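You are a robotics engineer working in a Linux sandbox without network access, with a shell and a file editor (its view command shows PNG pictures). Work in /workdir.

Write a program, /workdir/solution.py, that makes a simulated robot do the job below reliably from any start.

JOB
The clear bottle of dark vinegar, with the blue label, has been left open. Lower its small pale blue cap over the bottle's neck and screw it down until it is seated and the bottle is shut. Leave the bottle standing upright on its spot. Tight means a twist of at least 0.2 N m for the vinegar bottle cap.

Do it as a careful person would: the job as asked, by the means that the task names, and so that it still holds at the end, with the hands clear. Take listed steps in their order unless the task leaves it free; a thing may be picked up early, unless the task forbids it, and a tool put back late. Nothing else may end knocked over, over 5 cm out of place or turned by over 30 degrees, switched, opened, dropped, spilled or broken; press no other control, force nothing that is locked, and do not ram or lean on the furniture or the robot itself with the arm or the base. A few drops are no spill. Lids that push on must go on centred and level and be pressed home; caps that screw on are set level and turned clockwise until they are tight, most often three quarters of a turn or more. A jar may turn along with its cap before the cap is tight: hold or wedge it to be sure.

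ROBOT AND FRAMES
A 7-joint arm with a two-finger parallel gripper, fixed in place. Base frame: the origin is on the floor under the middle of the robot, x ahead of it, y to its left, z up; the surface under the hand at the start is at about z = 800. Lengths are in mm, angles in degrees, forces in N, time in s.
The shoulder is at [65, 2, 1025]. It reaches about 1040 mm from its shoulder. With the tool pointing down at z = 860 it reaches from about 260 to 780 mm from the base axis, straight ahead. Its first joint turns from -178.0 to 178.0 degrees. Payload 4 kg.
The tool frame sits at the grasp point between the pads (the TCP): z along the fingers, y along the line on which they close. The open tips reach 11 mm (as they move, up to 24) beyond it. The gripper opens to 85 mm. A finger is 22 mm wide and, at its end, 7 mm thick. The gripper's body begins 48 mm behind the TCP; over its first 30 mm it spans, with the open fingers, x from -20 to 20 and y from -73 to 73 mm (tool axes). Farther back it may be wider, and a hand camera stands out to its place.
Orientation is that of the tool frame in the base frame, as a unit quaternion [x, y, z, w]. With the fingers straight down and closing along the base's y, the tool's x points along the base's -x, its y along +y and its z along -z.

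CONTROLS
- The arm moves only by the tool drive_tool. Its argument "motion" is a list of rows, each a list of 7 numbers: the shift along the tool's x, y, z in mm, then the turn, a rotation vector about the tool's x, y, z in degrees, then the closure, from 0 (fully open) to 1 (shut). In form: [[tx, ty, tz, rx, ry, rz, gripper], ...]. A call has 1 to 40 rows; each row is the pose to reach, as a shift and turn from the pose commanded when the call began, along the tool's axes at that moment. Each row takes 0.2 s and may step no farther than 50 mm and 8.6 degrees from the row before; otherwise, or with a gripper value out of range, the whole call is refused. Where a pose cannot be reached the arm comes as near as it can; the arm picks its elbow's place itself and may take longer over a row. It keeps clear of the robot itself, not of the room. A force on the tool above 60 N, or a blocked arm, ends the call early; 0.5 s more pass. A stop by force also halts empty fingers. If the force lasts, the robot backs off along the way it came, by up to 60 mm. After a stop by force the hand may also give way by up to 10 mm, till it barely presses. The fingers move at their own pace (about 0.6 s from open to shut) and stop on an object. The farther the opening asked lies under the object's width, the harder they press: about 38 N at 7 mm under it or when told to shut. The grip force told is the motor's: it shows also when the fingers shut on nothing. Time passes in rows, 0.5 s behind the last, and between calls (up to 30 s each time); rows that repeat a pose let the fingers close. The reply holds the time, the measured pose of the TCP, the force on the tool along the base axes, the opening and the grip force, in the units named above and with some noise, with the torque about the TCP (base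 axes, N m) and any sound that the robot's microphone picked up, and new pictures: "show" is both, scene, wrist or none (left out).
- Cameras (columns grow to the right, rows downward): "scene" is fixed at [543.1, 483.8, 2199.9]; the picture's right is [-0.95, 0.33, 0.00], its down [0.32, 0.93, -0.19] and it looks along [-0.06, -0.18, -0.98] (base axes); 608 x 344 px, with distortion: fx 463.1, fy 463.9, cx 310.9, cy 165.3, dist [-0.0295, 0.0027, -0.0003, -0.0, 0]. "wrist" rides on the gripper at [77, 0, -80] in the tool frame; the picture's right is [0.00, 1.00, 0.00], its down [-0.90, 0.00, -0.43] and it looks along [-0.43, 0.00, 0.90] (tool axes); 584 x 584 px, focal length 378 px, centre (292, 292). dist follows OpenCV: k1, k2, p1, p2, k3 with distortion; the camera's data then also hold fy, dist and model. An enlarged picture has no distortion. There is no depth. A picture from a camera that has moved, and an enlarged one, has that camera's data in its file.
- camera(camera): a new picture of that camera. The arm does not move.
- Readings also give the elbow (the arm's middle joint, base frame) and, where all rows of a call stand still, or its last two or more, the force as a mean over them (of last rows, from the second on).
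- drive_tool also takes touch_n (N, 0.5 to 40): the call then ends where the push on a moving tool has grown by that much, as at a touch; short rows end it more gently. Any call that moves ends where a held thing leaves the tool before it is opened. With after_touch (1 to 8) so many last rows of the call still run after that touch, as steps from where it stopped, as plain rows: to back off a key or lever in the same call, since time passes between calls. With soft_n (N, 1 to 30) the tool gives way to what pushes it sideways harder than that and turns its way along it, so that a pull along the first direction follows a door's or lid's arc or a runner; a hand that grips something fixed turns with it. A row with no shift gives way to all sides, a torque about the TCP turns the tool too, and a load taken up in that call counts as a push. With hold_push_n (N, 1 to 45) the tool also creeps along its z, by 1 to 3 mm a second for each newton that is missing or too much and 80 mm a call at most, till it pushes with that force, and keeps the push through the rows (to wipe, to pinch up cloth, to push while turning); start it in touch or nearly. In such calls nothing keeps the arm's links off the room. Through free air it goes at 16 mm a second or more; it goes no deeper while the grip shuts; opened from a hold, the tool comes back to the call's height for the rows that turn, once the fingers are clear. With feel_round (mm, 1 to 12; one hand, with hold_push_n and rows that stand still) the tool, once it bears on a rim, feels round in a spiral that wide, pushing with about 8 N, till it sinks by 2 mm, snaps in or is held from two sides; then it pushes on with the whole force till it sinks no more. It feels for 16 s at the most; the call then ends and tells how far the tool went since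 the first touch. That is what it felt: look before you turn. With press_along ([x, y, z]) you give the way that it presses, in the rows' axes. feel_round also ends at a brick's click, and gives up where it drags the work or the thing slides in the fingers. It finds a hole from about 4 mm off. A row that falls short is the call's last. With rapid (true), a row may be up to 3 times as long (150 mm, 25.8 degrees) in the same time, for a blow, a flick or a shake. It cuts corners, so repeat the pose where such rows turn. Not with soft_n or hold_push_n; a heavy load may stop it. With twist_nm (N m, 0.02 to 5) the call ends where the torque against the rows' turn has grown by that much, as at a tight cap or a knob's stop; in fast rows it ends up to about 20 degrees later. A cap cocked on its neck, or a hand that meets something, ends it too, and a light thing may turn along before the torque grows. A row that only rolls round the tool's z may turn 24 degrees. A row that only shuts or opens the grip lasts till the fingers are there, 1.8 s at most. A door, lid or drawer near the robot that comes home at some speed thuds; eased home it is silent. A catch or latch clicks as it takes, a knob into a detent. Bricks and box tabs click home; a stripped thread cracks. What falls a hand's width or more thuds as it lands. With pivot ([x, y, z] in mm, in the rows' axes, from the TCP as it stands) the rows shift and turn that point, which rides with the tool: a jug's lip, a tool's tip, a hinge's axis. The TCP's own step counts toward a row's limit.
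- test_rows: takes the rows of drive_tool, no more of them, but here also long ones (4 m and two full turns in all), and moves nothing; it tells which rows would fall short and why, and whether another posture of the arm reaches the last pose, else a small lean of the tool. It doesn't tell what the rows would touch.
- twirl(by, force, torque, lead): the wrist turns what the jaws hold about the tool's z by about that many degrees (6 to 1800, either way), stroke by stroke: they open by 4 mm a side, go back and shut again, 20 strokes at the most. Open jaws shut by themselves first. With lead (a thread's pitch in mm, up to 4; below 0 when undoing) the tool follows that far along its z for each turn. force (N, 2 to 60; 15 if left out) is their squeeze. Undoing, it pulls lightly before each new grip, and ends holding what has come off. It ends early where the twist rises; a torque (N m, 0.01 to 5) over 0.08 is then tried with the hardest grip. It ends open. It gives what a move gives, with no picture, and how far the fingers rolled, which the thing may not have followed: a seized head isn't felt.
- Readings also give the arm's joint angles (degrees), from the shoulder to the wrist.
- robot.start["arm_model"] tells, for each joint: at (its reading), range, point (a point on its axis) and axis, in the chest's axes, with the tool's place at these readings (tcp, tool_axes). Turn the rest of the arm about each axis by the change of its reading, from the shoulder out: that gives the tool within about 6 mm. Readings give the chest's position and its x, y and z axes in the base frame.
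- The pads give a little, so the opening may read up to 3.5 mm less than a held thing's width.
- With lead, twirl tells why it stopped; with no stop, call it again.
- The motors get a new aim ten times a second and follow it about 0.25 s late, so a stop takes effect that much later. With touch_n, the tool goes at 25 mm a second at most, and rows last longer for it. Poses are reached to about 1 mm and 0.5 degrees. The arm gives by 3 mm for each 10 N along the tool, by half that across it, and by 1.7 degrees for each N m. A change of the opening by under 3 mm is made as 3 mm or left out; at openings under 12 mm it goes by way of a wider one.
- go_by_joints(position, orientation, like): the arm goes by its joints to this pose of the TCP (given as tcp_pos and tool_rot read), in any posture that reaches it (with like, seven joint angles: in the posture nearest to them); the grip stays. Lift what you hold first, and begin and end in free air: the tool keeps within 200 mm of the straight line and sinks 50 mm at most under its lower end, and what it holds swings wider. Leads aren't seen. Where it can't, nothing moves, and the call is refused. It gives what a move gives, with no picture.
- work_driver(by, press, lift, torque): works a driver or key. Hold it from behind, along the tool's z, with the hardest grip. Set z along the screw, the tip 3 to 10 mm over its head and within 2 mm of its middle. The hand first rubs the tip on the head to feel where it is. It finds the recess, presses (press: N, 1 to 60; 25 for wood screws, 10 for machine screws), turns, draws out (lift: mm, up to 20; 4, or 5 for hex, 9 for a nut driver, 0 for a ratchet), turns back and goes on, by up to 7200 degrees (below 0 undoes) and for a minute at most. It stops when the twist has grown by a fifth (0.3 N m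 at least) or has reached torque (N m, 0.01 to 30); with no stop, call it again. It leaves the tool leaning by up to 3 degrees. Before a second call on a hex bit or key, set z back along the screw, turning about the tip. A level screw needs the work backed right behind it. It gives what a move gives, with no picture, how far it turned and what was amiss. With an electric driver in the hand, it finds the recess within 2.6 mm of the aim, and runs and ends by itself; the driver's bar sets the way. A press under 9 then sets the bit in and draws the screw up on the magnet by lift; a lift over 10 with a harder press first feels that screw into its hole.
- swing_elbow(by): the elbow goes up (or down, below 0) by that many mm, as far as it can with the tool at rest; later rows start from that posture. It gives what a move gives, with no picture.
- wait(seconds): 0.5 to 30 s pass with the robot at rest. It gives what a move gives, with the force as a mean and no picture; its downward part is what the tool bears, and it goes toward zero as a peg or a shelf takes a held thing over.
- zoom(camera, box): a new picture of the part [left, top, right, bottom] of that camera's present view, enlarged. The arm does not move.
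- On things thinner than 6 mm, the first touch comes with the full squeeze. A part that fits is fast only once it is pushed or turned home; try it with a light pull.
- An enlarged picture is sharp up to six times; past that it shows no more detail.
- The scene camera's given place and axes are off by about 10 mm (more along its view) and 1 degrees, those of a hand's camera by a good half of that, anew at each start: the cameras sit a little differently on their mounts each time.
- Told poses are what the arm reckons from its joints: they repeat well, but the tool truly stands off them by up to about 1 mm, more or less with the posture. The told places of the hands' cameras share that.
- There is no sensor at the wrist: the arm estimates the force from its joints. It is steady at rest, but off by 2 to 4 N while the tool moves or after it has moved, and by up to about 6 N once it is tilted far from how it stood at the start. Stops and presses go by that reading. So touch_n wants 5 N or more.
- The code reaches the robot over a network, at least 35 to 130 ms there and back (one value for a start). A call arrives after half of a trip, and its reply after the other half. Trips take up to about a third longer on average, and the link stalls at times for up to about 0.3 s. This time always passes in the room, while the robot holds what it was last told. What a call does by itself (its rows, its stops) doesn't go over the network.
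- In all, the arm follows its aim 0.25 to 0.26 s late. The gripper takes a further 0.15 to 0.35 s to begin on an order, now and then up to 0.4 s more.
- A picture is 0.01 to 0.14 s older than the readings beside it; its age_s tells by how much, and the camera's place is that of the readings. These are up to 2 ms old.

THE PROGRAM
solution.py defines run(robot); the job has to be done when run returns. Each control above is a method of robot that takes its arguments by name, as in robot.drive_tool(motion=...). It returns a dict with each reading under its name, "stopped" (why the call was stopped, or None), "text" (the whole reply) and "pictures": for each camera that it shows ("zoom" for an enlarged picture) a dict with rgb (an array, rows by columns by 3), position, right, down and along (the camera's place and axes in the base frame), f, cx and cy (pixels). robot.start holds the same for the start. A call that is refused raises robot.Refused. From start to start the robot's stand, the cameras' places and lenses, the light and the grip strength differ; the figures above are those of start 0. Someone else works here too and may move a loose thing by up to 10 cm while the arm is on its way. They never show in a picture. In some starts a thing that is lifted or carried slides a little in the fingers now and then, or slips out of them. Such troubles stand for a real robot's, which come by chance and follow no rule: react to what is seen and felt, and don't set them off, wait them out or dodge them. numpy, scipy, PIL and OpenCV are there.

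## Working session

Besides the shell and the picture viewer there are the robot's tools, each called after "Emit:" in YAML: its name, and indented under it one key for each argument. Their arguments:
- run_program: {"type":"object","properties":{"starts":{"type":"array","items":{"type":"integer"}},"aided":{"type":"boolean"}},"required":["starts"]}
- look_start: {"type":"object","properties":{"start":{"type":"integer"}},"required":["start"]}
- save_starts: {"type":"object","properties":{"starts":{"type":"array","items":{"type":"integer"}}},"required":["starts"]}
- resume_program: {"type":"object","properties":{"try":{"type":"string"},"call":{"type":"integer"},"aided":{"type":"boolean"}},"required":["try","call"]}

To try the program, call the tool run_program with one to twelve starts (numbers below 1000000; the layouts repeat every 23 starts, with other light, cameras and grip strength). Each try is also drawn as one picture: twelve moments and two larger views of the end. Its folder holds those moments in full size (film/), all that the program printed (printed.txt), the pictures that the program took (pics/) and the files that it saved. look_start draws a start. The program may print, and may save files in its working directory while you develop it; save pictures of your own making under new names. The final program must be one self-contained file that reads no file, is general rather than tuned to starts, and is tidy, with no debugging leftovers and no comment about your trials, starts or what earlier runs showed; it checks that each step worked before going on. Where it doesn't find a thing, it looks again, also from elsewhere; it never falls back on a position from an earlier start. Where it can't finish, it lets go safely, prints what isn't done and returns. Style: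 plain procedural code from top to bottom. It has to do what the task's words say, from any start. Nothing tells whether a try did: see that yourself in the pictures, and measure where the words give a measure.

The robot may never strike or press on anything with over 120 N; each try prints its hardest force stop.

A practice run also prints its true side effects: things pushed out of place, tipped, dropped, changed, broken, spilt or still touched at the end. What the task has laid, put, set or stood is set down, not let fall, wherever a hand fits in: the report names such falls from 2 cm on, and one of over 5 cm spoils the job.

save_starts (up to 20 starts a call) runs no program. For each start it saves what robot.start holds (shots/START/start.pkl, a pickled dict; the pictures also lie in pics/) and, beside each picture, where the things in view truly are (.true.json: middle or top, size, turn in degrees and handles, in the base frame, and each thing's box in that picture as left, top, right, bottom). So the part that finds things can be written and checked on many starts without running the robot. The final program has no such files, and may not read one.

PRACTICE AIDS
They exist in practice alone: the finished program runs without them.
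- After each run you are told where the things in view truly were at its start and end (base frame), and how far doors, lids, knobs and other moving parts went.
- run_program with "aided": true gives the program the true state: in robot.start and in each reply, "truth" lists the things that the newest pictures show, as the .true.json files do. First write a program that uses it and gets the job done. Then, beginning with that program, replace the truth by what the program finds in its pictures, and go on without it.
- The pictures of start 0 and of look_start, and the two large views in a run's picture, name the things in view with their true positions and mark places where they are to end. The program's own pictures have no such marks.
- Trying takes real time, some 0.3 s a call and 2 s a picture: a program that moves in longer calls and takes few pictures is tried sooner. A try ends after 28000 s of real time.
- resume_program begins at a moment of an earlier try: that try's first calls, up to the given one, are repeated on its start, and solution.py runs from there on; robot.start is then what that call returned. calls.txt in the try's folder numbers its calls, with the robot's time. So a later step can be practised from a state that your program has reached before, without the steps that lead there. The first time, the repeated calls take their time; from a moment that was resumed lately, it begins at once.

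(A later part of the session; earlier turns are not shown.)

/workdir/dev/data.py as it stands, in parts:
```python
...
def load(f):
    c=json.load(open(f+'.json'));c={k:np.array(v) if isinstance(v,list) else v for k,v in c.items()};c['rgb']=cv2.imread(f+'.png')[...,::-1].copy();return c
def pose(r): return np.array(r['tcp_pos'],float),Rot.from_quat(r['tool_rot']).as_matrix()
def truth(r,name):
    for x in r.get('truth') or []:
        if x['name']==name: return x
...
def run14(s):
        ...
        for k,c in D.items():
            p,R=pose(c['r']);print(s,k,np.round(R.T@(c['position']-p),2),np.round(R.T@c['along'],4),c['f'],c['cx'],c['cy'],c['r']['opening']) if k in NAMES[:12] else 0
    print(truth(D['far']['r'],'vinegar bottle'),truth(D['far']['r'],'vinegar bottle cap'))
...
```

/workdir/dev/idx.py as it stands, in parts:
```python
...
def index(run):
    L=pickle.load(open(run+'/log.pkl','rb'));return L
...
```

```bash
cd /workdir; cat > dev/vis.py <<'E'
import cv2
import numpy as np
from scipy.optimize import least_squares
from scipy.spatial.transform import Rotation
UP=np.array([0,0,1.])
def unit(v):
    v=np.asarray(v,float);return v/np.linalg.norm(v,axis=-1,keepdims=True)
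def make_view(pic,fix=np.zeros(6)):
    axes=np.column_stack([pic['right'],pic['down'],pic['along']])
    axes=Rotation.from_matrix(axes).as_matrix()
    return dict(pic,eye=pic['position']+axes@fix[:3],axes=axes@Rotation.from_rotvec(fix[3:],degrees=True).as_matrix())
def project(view,P):
    q=(P-view['eye'])@view['axes']
    return q[...,:2]/np.maximum(q[...,2:],1)*view['f']+[view['cx']-.5,view['cy']-.5]
def pixels(view,P,T):
    uv=project(view,P);t=unit(project(view,P+.05*T)-uv)
    return uv,np.stack([t[...,1],-t[...,0]],-1)
def tone(rgb,blur):
    return cv2.GaussianBlur(np.log(rgb.astype(np.float32)+15),(0,0),blur)
def search(view,P,T,across,deep,step):
    """shift of the outline that fits the picture's edges best"""
    mid=P.mean(0);ray=unit(mid-view['eye']);dist=np.linalg.norm(mid-view['eye'])
    px=step*view['f']/dist
    im=tone(view['rgb'],max(.7,.35*px))
    gx,gy=cv2.Sobel(im,-1,1,0)/8,cv2.Sobel(im,-1,0,1)/8
    xx,yy,xy=(gx*gx).sum(2),(gy*gy).sum(2),(gx*gy).sum(2)
    power=xx+yy;floor=max(3*np.median(power),1e-5)
    field=cv2.GaussianBlur(np.dstack([xx-yy,2*xy])/(power+floor)[...,None],(0,0),max(.6,.5*px))
    a=unit(np.cross(ray,view['axes'][:,1]));b=np.cross(ray,a)
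    side=np.arange(-across,across+1e-6,step);size=np.linalg.norm(P-mid,axis=1).max()
    dstep=step*dist/size
    n=int(deep/dstep+.5)
    _,nrm=pixels(view,P,T);want=np.column_stack([nrm[:,0]**2-nrm[:,1]**2,2*nrm[:,0]*nrm[:,1]])
    best=(-1,None)
    grid=(side[:,None,None]*a+side[None,:,None]*b).reshape(-1,3)
    for d in np.arange(-n,n+1)*dstep:
        sh=grid+d*ray
        uv=project(view,P[None]+sh[:,None]).astype(np.float32)
        sc=(cv2.remap(field,uv[...,0],uv[...,1],cv2.INTER_NEAREST)*want).sum(2).mean(1)
        if sc.max()>best[0]:best=(sc.max(),sh[sc.argmax()])
    return best[1],best[0]
def edges(im,uv,nrm,reach):
    k=np.arange(-np.ceil(reach)-2,np.ceil(reach)+2.1,.5)
    tan=nrm[:,::-1]*[1,-1]
    prof=0
    for t in (-2,-1,0,1,2):
        at=(uv[:,None]+t*tan[:,None]+k[None,:,None]*nrm[:,None]).astype(np.float32)
        prof=prof+cv2.remap(im,at[...,0],at[...,1],cv2.INTER_LINEAR,borderMode=cv2.BORDER_REPLICATE)/5
    g=np.linalg.norm(prof[:,2:]-prof[:,:-2],axis=2);k=k[1:-1]
    peak=(g[:,1:-1]>=g[:,2:])&(g[:,1:-1]>g[:,:-2])
    i=(g[:,1:-1]*peak*np.exp(-.5*(k[1:-1]/reach)**2)).argmax(1)+1;j=np.arange(len(i))
    l,m,r=g[j,i-1],g[j,i],g[j,i+1]
    off=k[i]+.25*(l-r)/np.minimum(l-2*m+r,-1e-9)
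    h,w=im.shape[:2]
    ok=peak[j,i-1]&(m>.012)&(uv[:,0]>3)&(uv[:,1]>3)&(uv[:,0]<w-4)&(uv[:,1]<h-4)
    return uv+np.where(ok,off,0)[:,None]*nrm,ok
def fit(rgbs,draw,x0,spread,reaches=(6,4,3,2,2),blur=1.):
    """draw(x)-> list of (uv,nrm) per picture"""
    ims=[tone(r,blur) for r in rgbs];x=np.array(x0,float)
    for reach in reaches:
        seen=[(*edges(im,uv,n,reach),n) for im,(uv,n) in zip(ims,draw(x))]
        def miss(x): return np.concatenate([np.where(ok,((uv-at)*n).sum(1),0) for (at,ok,n),(uv,_) in zip(seen,draw(x))])
        def cost(x):
            m=miss(x)/(reach/4);return np.r_[np.sign(m)*np.sqrt(np.log1p(m*m)),(x-x0)/spread]
        x=least_squares(cost,x,x_scale=np.minimum(spread,1),max_nfev=12).x
    ok=np.concatenate([s[1] for s in seen])
    return x,np.mean(ok&(np.abs(miss(x))<1)),np.where(ok,miss(x),np.nan)
def basis(eye,centre,axis):
    side=unit(np.cross(axis,eye-centre));return np.cross(side,axis),side
def arc(centre,front,side,r,a0,a1,n):
    a=np.radians(np.linspace(a0,a1,n))[:,None]
    return centre+r*(np.cos(a)*front+np.sin(a)*side),np.cos(a)*side-np.sin(a)*front
def walls(eye,centre,axis,r,z0,z1,n):
    front,side=basis(eye,centre,axis);c=r/((eye-centre)@front)
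    z=np.linspace(z0,z1,n)[:,None]
    P=np.vstack([centre+z*axis+r*(c*front+s*np.sqrt(1-c*c)*side) for s in(-1,1)])
    return P,np.tile(axis,(2*n,1))
def join(*parts): return np.vstack([p[0] for p in parts]),np.vstack([p[1] for p in parts])
def neck_outline(eye,top,r=13.5,r2=None):
    front,side=basis(eye,top,UP)
    return join(arc(top,front,side,r,-180,171,40),walls(eye,top,UP,r2 or r,-16,-2,16))
def cap_outline(eye,foot,axis=UP,r=17,rt=16,h=27,rb=17):
    front,side=basis(eye,foot,axis)
    return join(arc(foot,front,side,rb,-72,72,24),arc(foot+h*axis,front,side,rt,-65,65,20),arc(foot+h*axis,front,side,rt,115,245,20),walls(eye,foot,axis,r,1.5,23,16))
def overlay(view,sets,scale=1,gamma=.7):
    im=cv2.resize(view['rgb'][...,::-1],None,fx=scale,fy=scale,interpolation=cv2.INTER_CUBIC);im=(255*(im/255.)**gamma).astype(np.uint8)
    for uv,col in sets:
        for u in uv: cv2.circle(im,tuple(np.round(((u+.5)*scale-.5)*16).astype(int)),20,col,-1,cv2.LINE_AA,4)
    return im[::-1,::-1].copy()
E
cat > dev/t1.py <<'E'
from data import *;from vis import *;import time
ims=[]
for s in S:
    D=run14(s);N=np.array(truth(D['far']['r'],'vinegar bottle')['centre'])+[0,0,99];C=np.array(truth(D['far']['r'],'vinegar bottle cap')['centre'])*[1,1,0]+[0,0,818]
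    o=''
    for k in ('midz','near1z','near2z','ab1z','ab2z','app120z','app50z','app0z'):
        v=make_view(D[k]);X,model=(C,cap_outline) if 'app' in k else (N,neck_outline)
        t=time.time();d,sc=search(v,*model(v['eye'],X),18,15,.7)
        x,q,_=fit([v['rgb']],lambda x:[pixels(v,*model(v['eye'],x))],X+d,np.full(3,20.))
        o+=' |%.2f %.2f %s'%(sc,q,' '.join('%5.1f'%a for a in (x-X)@v['axes']))
        if s in(4,6):ims.append(cv2.resize(overlay(v,[(pixels(v,*model(v['eye'],x))[0],(0,0,255))]),(440,440)))
    print(s,o,'%.2f'%(time.time()-t))
cv2.imwrite('dev/v.png',np.vstack([np.hstack(ims[i:i+4]) for i in range(0,16,4)]))
E
python3 dev/t1.py
```

```text
0  |0.75 0.81  -4.2  -4.0  -7.7 |0.73 0.68  -5.4  -3.3  -5.1 |0.67 0.78  -5.0  -3.7  -7.2 |0.65 0.75  -4.9  -3.8  -6.2 |0.69 0.75  -5.4  -3.2  -5.2 |0.67 0.40  -5.4  -4.7 -12.1 |0.62 0.35  -5.4  -4.8  -8.8 |0.64 0.45  -4.7  -4.5 -14.6 0.46
1  |0.74 0.96  -9.5   3.3 -10.3 |0.73 0.68  -8.5   2.6  -7.3 |0.65 0.82  -8.0   2.7  -8.3 |0.63 0.99  -7.4   2.7  -8.4 |0.66 0.67  -8.5   2.5  -5.2 |0.69 0.38  -8.6   3.5 -14.3 |0.63 0.47  -7.7   2.9  -9.3 |0.63 0.55  -7.3   1.7 -14.3 0.45
3  |0.76 0.79   8.2  -0.6  -3.6 |0.77 0.75   7.3   0.3   0.0 |0.62 0.79   8.2   0.4  -3.3 |0.66 0.83   8.3   0.6  -2.1 |0.71 0.65   8.1   0.3   0.5 |0.70 0.46   9.6  -0.7  -5.6 |0.62 0.42   7.9  -0.5  -9.8 |0.61 0.47   7.0   0.3  -7.9 0.43
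4  |0.70 0.83  -0.0  -5.4   0.2 |0.67 0.61   0.4  -5.1   5.0 |0.66 0.81   0.9  -5.3   2.5 |0.63 0.82   0.6  -4.6   2.7 |0.68 0.65   0.3  -4.4   4.6 |0.66 0.50   0.5  -4.8  -7.5 |0.64 0.43   0.0  -5.9  -4.5 |0.57 0.44  -0.2  -4.7  -7.5 0.43
5  |0.70 0.96  -0.1   1.0 -10.0 |0.73 0.62  -1.1   0.6  -8.0 |0.67 0.68  -0.2   0.3  -7.6 |0.65 0.99  -0.4   0.2  -9.6 |0.71 0.74  -0.9  -0.1  -4.8 |0.65 0.43   0.6   1.1 -17.6 |0.64 0.51   0.6  -0.7 -16.8 |0.62 0.44   0.2  -0.2 -14.4 0.44
6  |0.77 0.85  -4.1   7.1 -13.5 |0.69 0.71  -5.0   6.0 -10.4 |0.65 0.78  -4.5   6.2 -11.6 |0.69 0.72  -4.3   6.1 -10.0 |0.74 0.75  -5.0   6.0 -10.5 |0.64 0.43  -5.0   6.2 -14.1 |0.65 0.38  -5.0   5.3 -14.7 |0.68 0.58  -5.1   5.2 -12.5 0.43
7  |0.69 0.86   3.1   1.7  -0.0 |0.69 0.62   2.6   1.4   5.5 |0.63 0.67   2.4   1.0   1.7 |0.60 0.65   2.6   0.8   1.7 |0.65 0.68   2.9   1.3   4.4 |0.67 0.48   2.6  -0.3  -4.8 |0.61 0.38   3.3  -1.1  -4.6 |0.60 0.49   4.0  -0.3  -1.3 0.42
8  |0.69 0.67   1.1   7.6  -7.3 |0.63 0.72   0.7   5.7  -4.3 |0.59 0.76  -0.1   5.5  -6.2 |0.61 0.81   0.4   5.3  -6.2 |0.66 0.72   0.7   5.8  -2.2 |0.64 0.44  -0.5   6.2 -17.5 |0.64 0.47  -0.3   5.0  -7.8 |0.69 0.51  -0.3   3.8 -11.6 0.42
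9  |0.72 0.99  -1.2   4.4  -3.1 |0.68 0.76  -0.5   3.2  -0.3 |0.67 0.92  -1.0   3.3  -1.7 |0.63 0.96  -1.1   3.8  -2.1 |0.69 0.67  -0.4   3.5  -0.3 |0.69 0.51  -1.0   3.7 -10.9 |0.64 0.48  -0.8   2.2  -6.7 |0.64 0.48  -0.3   2.0  -8.8 0.41
10  |0.70 0.97   4.2   1.4   1.4 |0.64 0.71   4.6  -0.1   4.1 |0.63 0.72   3.8   1.5   4.6 |0.62 0.64   5.5  -0.4   4.7 |0.63 0.72   4.3  -0.2   7.4 |0.64 0.47   6.1   0.6   0.3 |0.63 0.49   6.1  -0.4   1.4 |0.61 0.44   5.5  -0.9  -3.3 0.45
11  |0.72 0.97   2.8   2.8  -6.5 |0.70 0.92   2.3   2.7  -6.9 |0.66 0.97   2.0   2.3  -6.3 |0.69 0.81   1.8   2.9  -4.8 |0.73 0.75   1.9   2.1  -4.8 |0.65 0.43   1.8   2.5 -13.8 |0.62 0.39   1.8   1.4  -9.3 |0.66 0.52   1.4   1.8 -12.2 0.45
12  |0.74 0.97  -1.4   1.3  -0.3 |0.68 0.67  -0.4   1.4   4.0 |0.65 0.85   0.1   1.6   2.3 |0.61 0.81   0.2   1.7   2.3 |0.67 0.67  -0.4   1.7   3.7 |0.67 0.54  -1.4   1.4  -5.7 |0.65 0.44  -0.7   1.3   0.5 |0.61 0.42  -0.5   1.2  -0.0 0.43
```

View /workdir/dev/v.png

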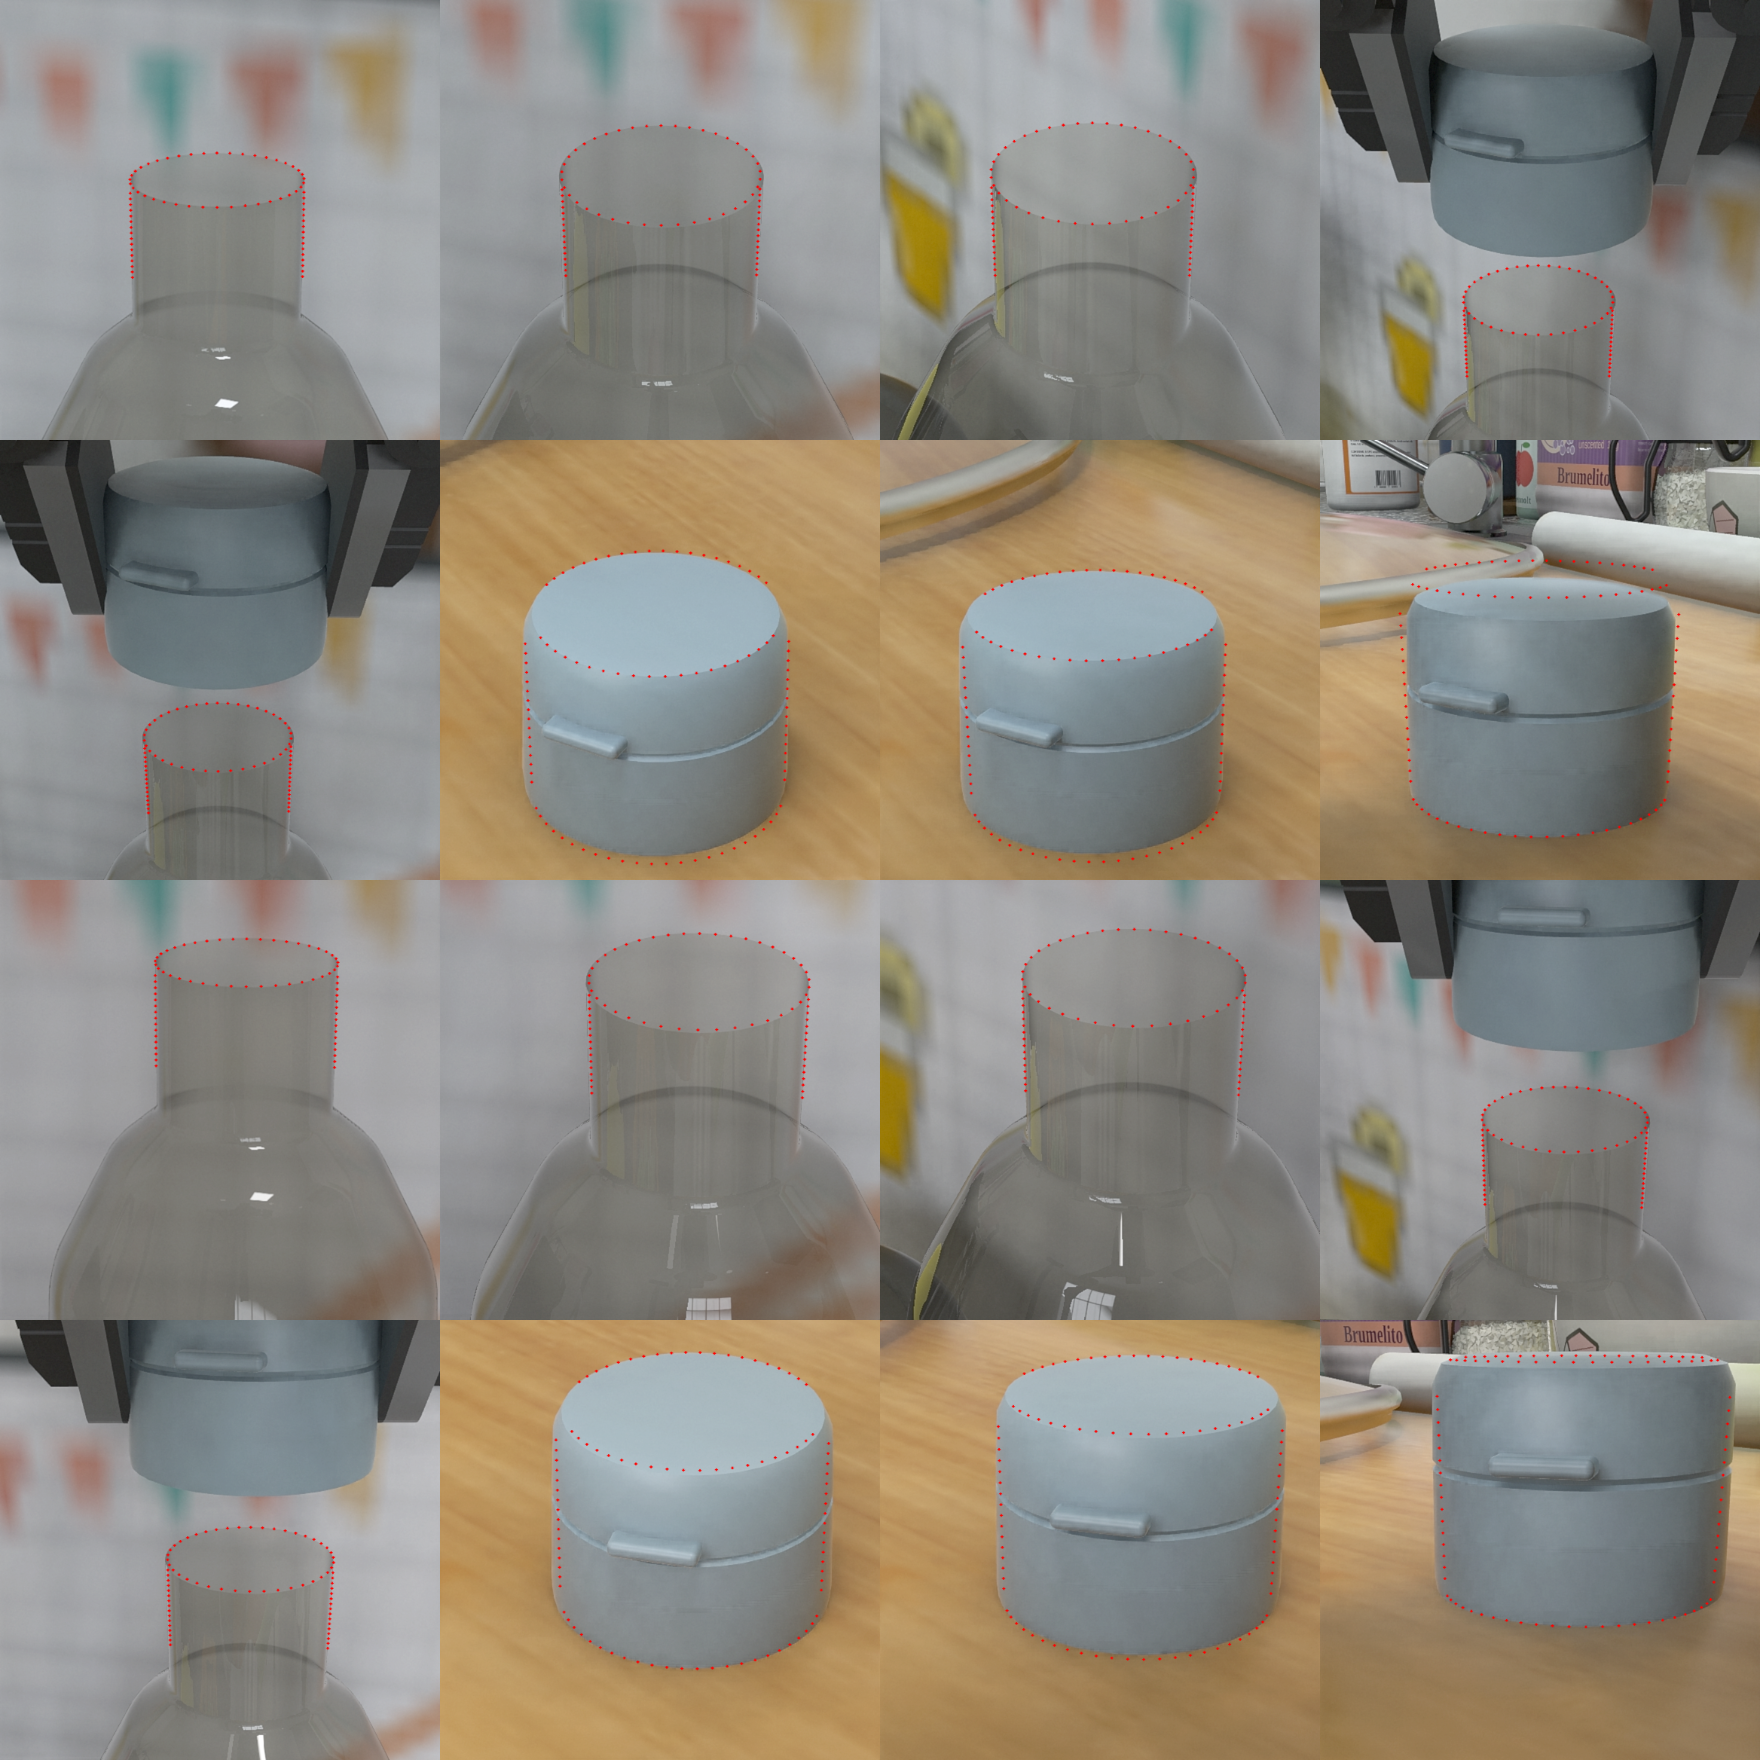

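```bash
cd /workdir; cat > dev/t2.py <<'E'
from data import *;from vis import *;import time
ims=[];res={}
for s in S:
    D=run14(s);N=np.array(truth(D['far']['r'],'vinegar bottle')['centre'])+[0,0,99];C=np.array(truth(D['far']['r'],'vinegar bottle cap')['centre'])*[1,1,0]+[0,0,818]
    ks=('midz','near1z','near2z','ab1z','ab2z','app120z','app50z','app0z')
    v=make_view(D['near2z']);d,sc=search(v,*neck_outline(v['eye'],N),18,15,.7)
    fix=np.r_[-d@v['axes'],0,0,0]
    def rim(eye,top,r):
        front,side=basis(eye,top,UP);return arc(top,front,side,r,-180,174,60)
    def mod(k,v,x):
        i=ks.index(k);e=x[17+3*i:20+3*i]
        return cap_outline(v['eye'],C+x[9:12]+e,UP,*x[13:17]) if 'app' in k else rim(v['eye'],N+x[6:9]+e,x[12])
    def draw(x):
        o=[]
        for k in ks:
            v=make_view(D[k],x[:6]);o.append(pixels(v,*mod(k,v,x)))
        return o
    x0=np.r_[fix,np.zeros(6),13.7,18,16.8,27,18,np.zeros(24)]
    x,q,m=fit([D[k]['rgb'] for k in ks],draw,x0,np.r_[8,8,8,.7,.7,.7,[.4]*6,1,1,1,1,1,[.3]*24],reaches=(30,20,12,6,4,3,2))
    print(s,'%.2f'%q,np.round(x[:6],2),np.round(x[6:12],1),np.round(x[12:17],2),np.round(np.abs(x[17:]).max(),1));res[s]=x
    if s in(4,6):
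        for k,(uv,_) in zip(ks,draw(x)):ims.append(cv2.resize(overlay(D[k],[(uv,(0,0,255))]),(440,440)))
cv2.imwrite('dev/v.png',np.vstack([np.hstack(ims[i+4:i+8]) for i in (0,8)]));pickle.dump(res,open('dev/ba.pkl','wb'))
print(np.round(np.mean(list(res.values()),0)[:17],2))
E
time python3 dev/t2.py
```

```text
0 0.85 [ 4.95  3.7   7.17 -0.08 -0.1   0.87] [ 0.2 -0.   0.3  0.3 -0.2 -0.3] [13.5  18.13 16.55 26.31 18.24] 0.4
1 0.87 [ 6.88 -1.71  8.09  0.51  0.55 -0.16] [-0.3 -0.3 -0.2 -0.3 -0.   0.2] [13.52 18.08 16.52 26.23 18.2 ] 0.4
3 0.86 [-6.89 -1.65  3.45 -0.44 -0.41 -0.53] [-0.  -0.3 -0.  -0.4 -0.1  0.1] [13.5  18.07 16.55 26.27 18.19] 0.4
4 0.85 [-0.05  3.85 -0.65 -0.29 -0.08 -0.7 ] [ 0.  -0.1 -0.   0.  -0.1  0.1] [13.48 18.07 16.54 26.24 18.21] 0.4
5 0.84 [ 0.79  0.16  9.43  0.32 -0.25  0.05] [ 0.2 -0.4 -0.1 -0.5 -0.   0.1] [13.48 18.05 16.56 26.27 18.2 ] 0.3
6 0.85 [ 5.31 -4.61 11.69  0.6  -0.14  0.14] [-0.4  0.   0.   0.2 -0.1 -0. ] [13.51 18.06 16.51 26.25 18.2 ] 0.2
7 0.86 [-3.02 -0.33  0.19  0.13  0.03  0.66] [ 0.4  0.3  0.4  0.  -0.3 -0.4] [13.47 18.06 16.46 26.18 18.21] 0.3
8 0.86 [-0.07 -3.26  6.59  0.85 -0.06  0.34] [-0.1  0.5  0.1  0.5  0.1 -0.1] [13.5  18.08 16.5  26.24 18.2 ] 0.4
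9 0.84 [-0.03 -2.18  2.32  0.43  0.3   0.04] [ 0.1  0.4  0.1 -0.1  0.1 -0. ] [13.5  18.03 16.48 26.19 18.18] 0.5
10 0.86 [-4.94  0.88 -2.82  0.43 -0.   -0.1 ] [ 0.6 -0.1  0.  -0.8 -0.4 -0. ] [13.52 18.06 16.54 26.24 18.23] 1.5
11 0.87 [-1.16 -2.44  6.81  0.03 -0.24  0.12] [-0.2  0.3 -0.   0.2  0.1  0. ] [13.49 18.02 16.48 26.2  18.16] 0.4
12 0.86 [-0.31 -2.02 -0.49 -0.12  0.39 -0.39] [-0.5 -0.2 -0.   0.1  0.1  0. ] [13.5  18.06 16.53 26.23 18.2 ] 0.3
[ 1.200e-01 -8.000e-01  4.310e+00  2.000e-01 -0.000e+00  3.000e-02
  0.000e+00  1.000e-02  3.000e-02 -5.000e-02 -6.000e-02 -3.000e-02
  1.350e+01  1.807e+01  1.652e+01  2.624e+01  1.820e+01]
real	2m53.503s
user	4m12.823s
sys	0m0.835s
```

View /workdir/dev/v.png

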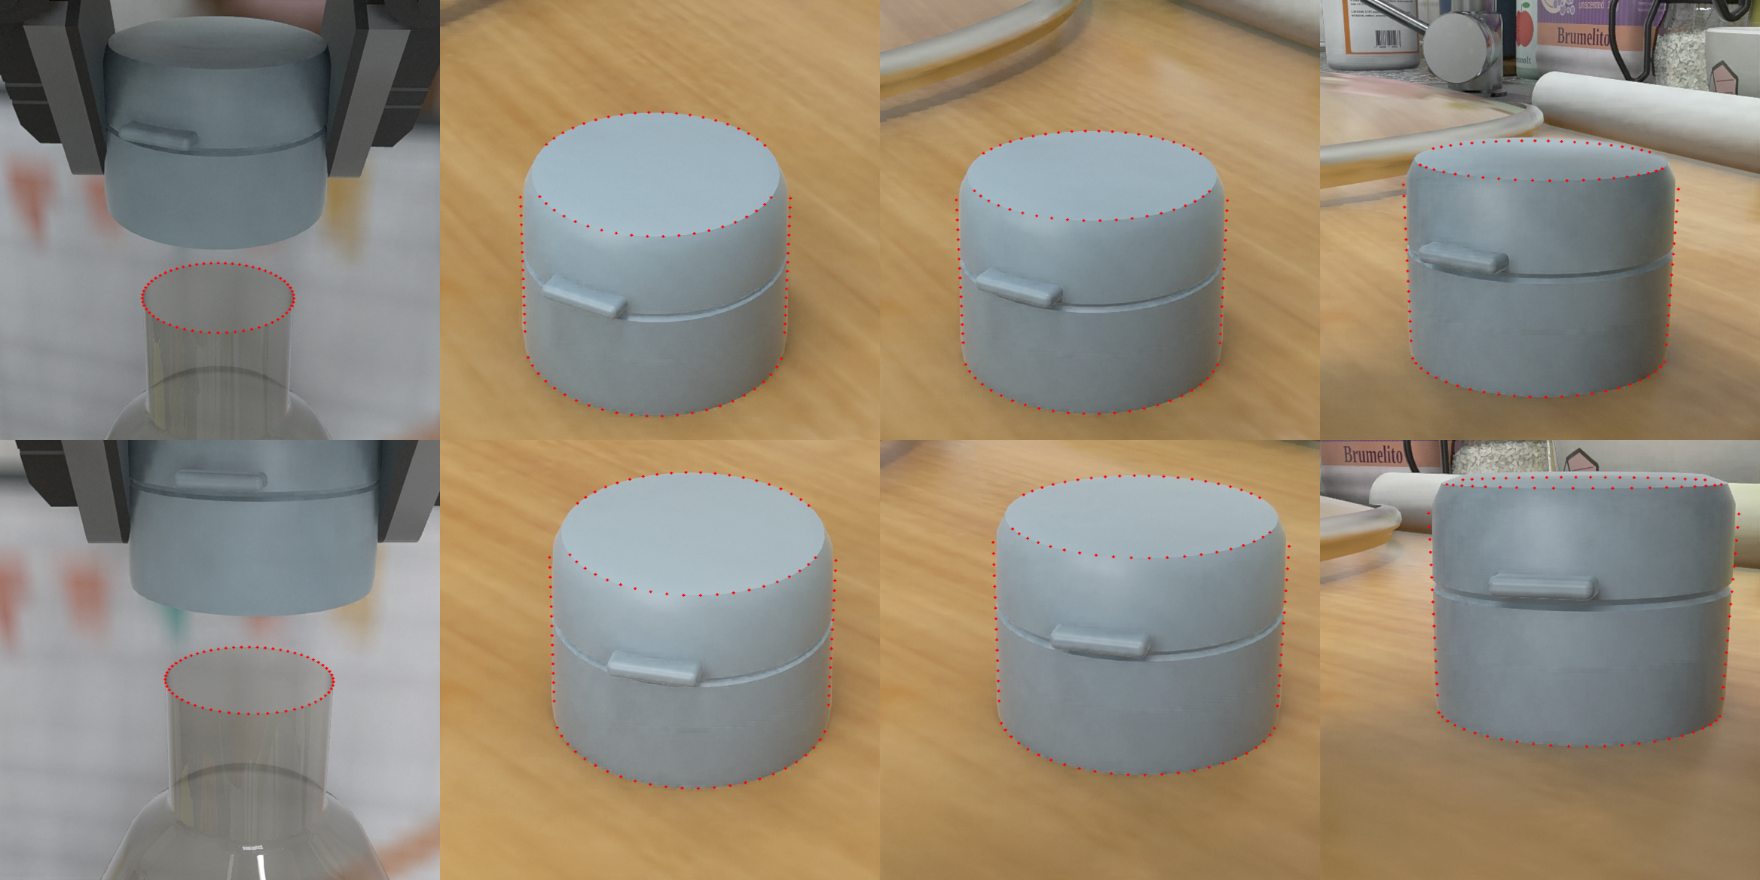

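```bash
cd /workdir; cat > dev/t3.py <<'E'
import os;os.environ['OMP_NUM_THREADS']='1';os.environ['OPENBLAS_NUM_THREADS']='1'
from data import *;from vis import *;import time
ba=pickle.load(open('dev/ba.pkl','rb'))
def line(a,b,n):
    a,b=np.array(a,float),np.array(b,float);return np.linspace(a,b,n),np.tile(unit(b-a),(n,1))
def pads(x):
    y1,y1b,zt,z3,y4,y4b,y5,y5b,z6,xb,xf=x
    return join(*[line(np.array(a)*[1,s,1],np.array(b)*[1,s,1],n) for s in(-1,1) for a,b,n in [
      ((xb,y1,-22),(xb,y1b,6),12),((-6,y1b,zt),(6,y1b,zt),8),((xf,44.5,z3),(xf,48.5,z3),6),((xf,y4,-22),(xf,y4b,7),12),((xf,y5,-22),(xf,y5b,7),12),((xf,45.5,z6),(xf,49,z6),5)]])
V=[]
for s in S:
    D=run14(s)
    for k in('far','near1','mid'):V.append((make_view(D[k],ba[s][:6]),*pose(D[k]['r'])))
def draw(x):
    P,T=pads(x);return [pixels(v,p+P@R.T,T@R.T) for v,p,R in V]
x0=np.array([42.5,42.5,11,11,44,44,50,50,-26.5,-11,11])
x,q,m=fit([v[0]['rgb'] for v in V],draw,x0,np.array([1,1,1,1,1,1,1,1,1,.3,.3])/10,reaches=(5,4,3,3,2),blur=.7)
print(np.round(x,2),q);m=m.reshape(len(V),-1);np.set_printoptions(linewidth=200)
print(np.round(np.nanmedian(m,0),1).reshape(2,-1));print(np.round(np.nanstd(m,0),1).reshape(2,-1))
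d=draw(x)
cv2.imwrite('dev/v.png',np.vstack([overlay(V[i][0],[(d[i][0],(0,0,255))],3,.6)[50:720] for i in (0,16)]))
E
time python3 dev/t3.py
```

```text
[ 42.6   42.61  11.03  10.78  44.09  44.06  49.24  49.21 -26.2  -10.96
  10.89] 0.4967171717171717
[[ 0.1  0.1  0.1  0.1  0.1  0.1  0.1  0.1  0.1  0.1  0.1  0.1  0.2  0.2  0.3  0.3  0.3  0.1  0.2  0.1 -0.3 -0.1 -0.  -0.9 -0.1 -0.4  0.4  0.3  0.4  0.1  0.2  0.3  0.2  0.2  0.2  0.1  0.2  0.4  0.4
   0.3  0.3  0.2  0.2  0.2  0.2  0.2 -0.2  0.5  0.3  0.5  0.2  0.1  0.  -0.1 -0.2]
 [ 0.3  0.3  0.4  0.3  0.4  0.3  0.5  0.5  0.4  0.4  0.4  0.5  0.3  0.2  0.3  0.2  0.1  0.1  0.2  0.3 -0.1  0.   0.   0.1  0.2  0.1  0.5  0.5  0.3  0.3  0.3  0.3  0.3  0.3  0.3  0.3  0.4  0.2  0.5
   0.5  0.4  0.5  0.5  0.5  0.5  0.6  0.5 -0.1  0.1  0.1  0.1  0.1  0.1  0.1  0.2]]
[[1.6 1.6 1.5 1.6 1.5 1.5 1.5 1.5 1.4 1.4 1.4 1.3 1.4 1.4 1.4 1.4 1.4 1.5 1.4 1.4 1.4 1.6 1.8 1.9 1.9 1.9 1.6 1.5 1.5 1.5 1.5 1.7 1.7 1.7 1.6 1.6 1.6 1.5 1.5 1.7 1.6 1.6 1.7 1.6 1.6 1.5 1.4 1.6 1.4
  1.6 1.4 1.4 1.4 1.4 1.3]
 [1.3 1.3 1.2 1.2 1.3 1.2 1.2 1.2 1.2 1.1 1.1 1.1 1.2 1.2 1.1 1.2 1.2 1.2 1.2 1.2 1.8 1.8 1.8 1.7 1.3 1.2 1.6 1.5 1.5 1.5 1.5 1.4 1.4 1.4 1.4 1.3 1.3 1.3 1.6 1.4 1.4 1.4 1.4 1.4 1.2 1.3 1.2 1.4 1.4
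  1.2 1.2 1.2 1.2 1.2 1.2]]
real	0m9.862s
user	0m7.671s
sys	0m2.170s
```

View /workdir/dev/v.png

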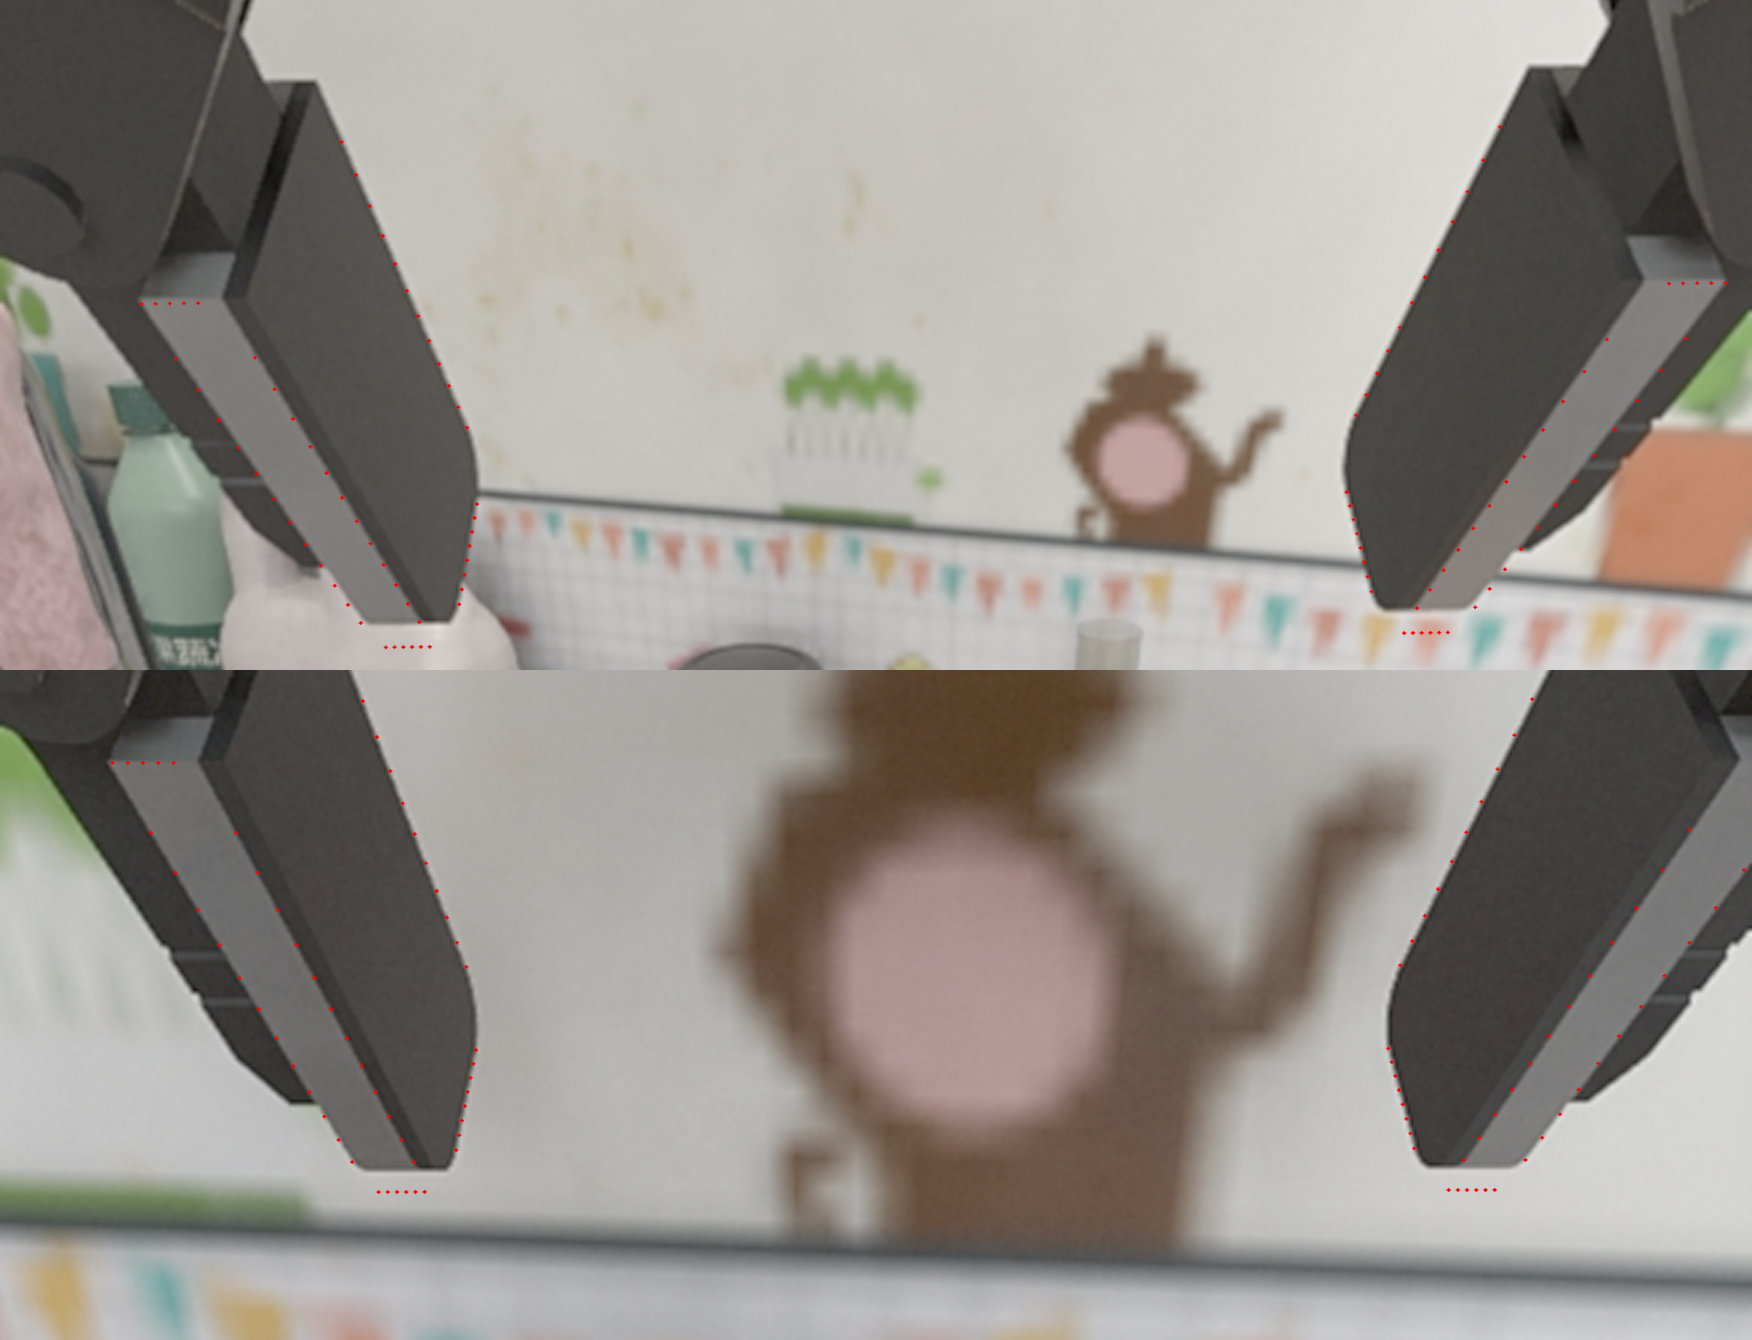

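```bash
cd /workdir; export OMP_NUM_THREADS=1 OPENBLAS_NUM_THREADS=1; sed -i 's/x0=np.array(\[42.5,42.5,11,11,44,44,50,50,-26.5/x0=np.array([42.5,42.5,11,7.5,44,44,49.2,49.2,-26.3/' dev/t3.py; python3 dev/t3.py | head -2
cat > dev/t4.py <<'E'
from data import *;from vis import *;import time
ba=pickle.load(open('dev/ba.pkl','rb'))
def line(a,b,n):
    a,b=np.array(a,float),np.array(b,float);return np.linspace(a,b,n),np.tile(unit(b-a),(n,1))
def pads():
    return join(*[line(np.array(a)*[1,s,1],np.array(b)*[1,s,1],n) for s in(-1,1) for a,b,n in [
      ((-11,42.6,-22),(-11,42.6,6),12),((-6,42.6,11),(6,42.6,11),8),((11,44,7.5),(11,48,7.5),8),((11,44.05,-22),(11,44.05,5),12),((11,49.2,-22),(11,49.2,5),12),((11,45,-26.3),(11,48.5,-26.3),6)]])
P,T=pads()
for s in S:
    D=run14(s);ks=('far','mid')
    v=make_view(D['far']);p,R=pose(D['far']['r']);t=time.time()
    d,sc=search(v,p+P@R.T,T@R.T,20,20,.7)
    def draw(x):
        return [pixels(make_view(D[k],x),pose(D[k]['r'])[0]+P@pose(D[k]['r'])[1].T,T@pose(D[k]['r'])[1].T) for k in ks]
    x,q,m=fit([D[k]['rgb'] for k in ks],draw,np.r_[-d@v['axes'],0,0,0],np.r_[8,8,8,.6,.6,.6],reaches=(6,4,3,2,2),blur=.7)
    G=p+R@[0,0,12];a=make_view(D['far'],x);b=make_view(D['far'],ba[s][:6])
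    e=lambda G:(G-a['eye'])@a['axes']-(G-b['eye'])@b['axes']
    print(s,'%.2f %.2f'%(sc,q),np.round(x-ba[s][:6],2),'at G',np.round(e(G),2),'at neck',np.round(e(G-[0,0,40]),2),'%.1fs'%(time.time()-t))
E
python3 dev/t4.py
```

```text
[ 42.6   42.61  11.03   7.87  44.03  43.99  49.13  49.08 -26.28 -10.96
  11.01] 0.5396464646464646
0 0.70 0.78 [-1.24  0.63 -0.39  0.44  0.49 -0.19] at G [0.23 0.19 0.16] at neck [0.18 0.35 0.43] 1.6s
1 0.64 0.91 [ 0.4  -0.39  0.62 -0.47  0.02  0.06] at G [-0.4  -0.49 -0.36] at neck [-0.44 -0.65 -0.65] 1.5s
3 0.62 0.97 [-0.49 -1.15  0.25 -0.54 -0.01  0.07] at G [0.55 0.09 0.05] at neck [ 0.51 -0.09 -0.27] 1.4s
4 0.67 0.91 [ 0.17 -0.04 -0.21 -0.08  0.11  0.04] at G [-0.37 -0.14  0.25] at neck [-0.43 -0.16  0.2 ] 1.5s
5 0.77 0.79 [ 0.38  0.42 -0.17  0.56 -0.05  0.15] at G [-0.2   0.62 -0.13] at neck [-0.28  0.81  0.21] 1.5s
6 0.65 0.85 [-0.1  -0.75  0.52 -0.66  0.01  0.11] at G [ 0.15 -0.44 -0.11] at neck [ 0.08 -0.67 -0.51] 1.4s
7 0.69 0.99 [-1.04 -0.33 -0.19 -0.3   0.07 -0.07] at G [ 0.86 -0.29  0.35] at neck [ 0.88 -0.39  0.17] 1.4s
8 0.75 0.94 [ 0.03 -0.37 -0.22 -0.22  0.03 -0.01] at G [-0.08 -0.04  0.35] at neck [-0.09 -0.11  0.22] 1.5s
9 0.71 0.97 [-0.09  0.23  0.21 -0.2  -0.03  0.  ] at G [ 0.15 -0.62 -0.1 ] at neck [ 0.15 -0.69 -0.22] 1.4s
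10 0.70 0.57 [-1.2  -0.04  0.52 -0.11  0.15 -0.03] at G [ 0.87 -0.18 -0.45] at neck [ 0.83 -0.22 -0.51] 1.5s
11 0.79 0.75 [-0.24 -0.89 -0.27 -0.54  0.01 -0.03] at G [ 0.2  -0.13  0.58] at neck [ 0.22 -0.32  0.25] 1.6s
12 0.73 0.98 [ 0.44  0.05  0.69 -0.21 -0.04  0.08] at G [-0.32 -0.46 -0.58] at neck [-0.36 -0.53 -0.71] 1.4s
```

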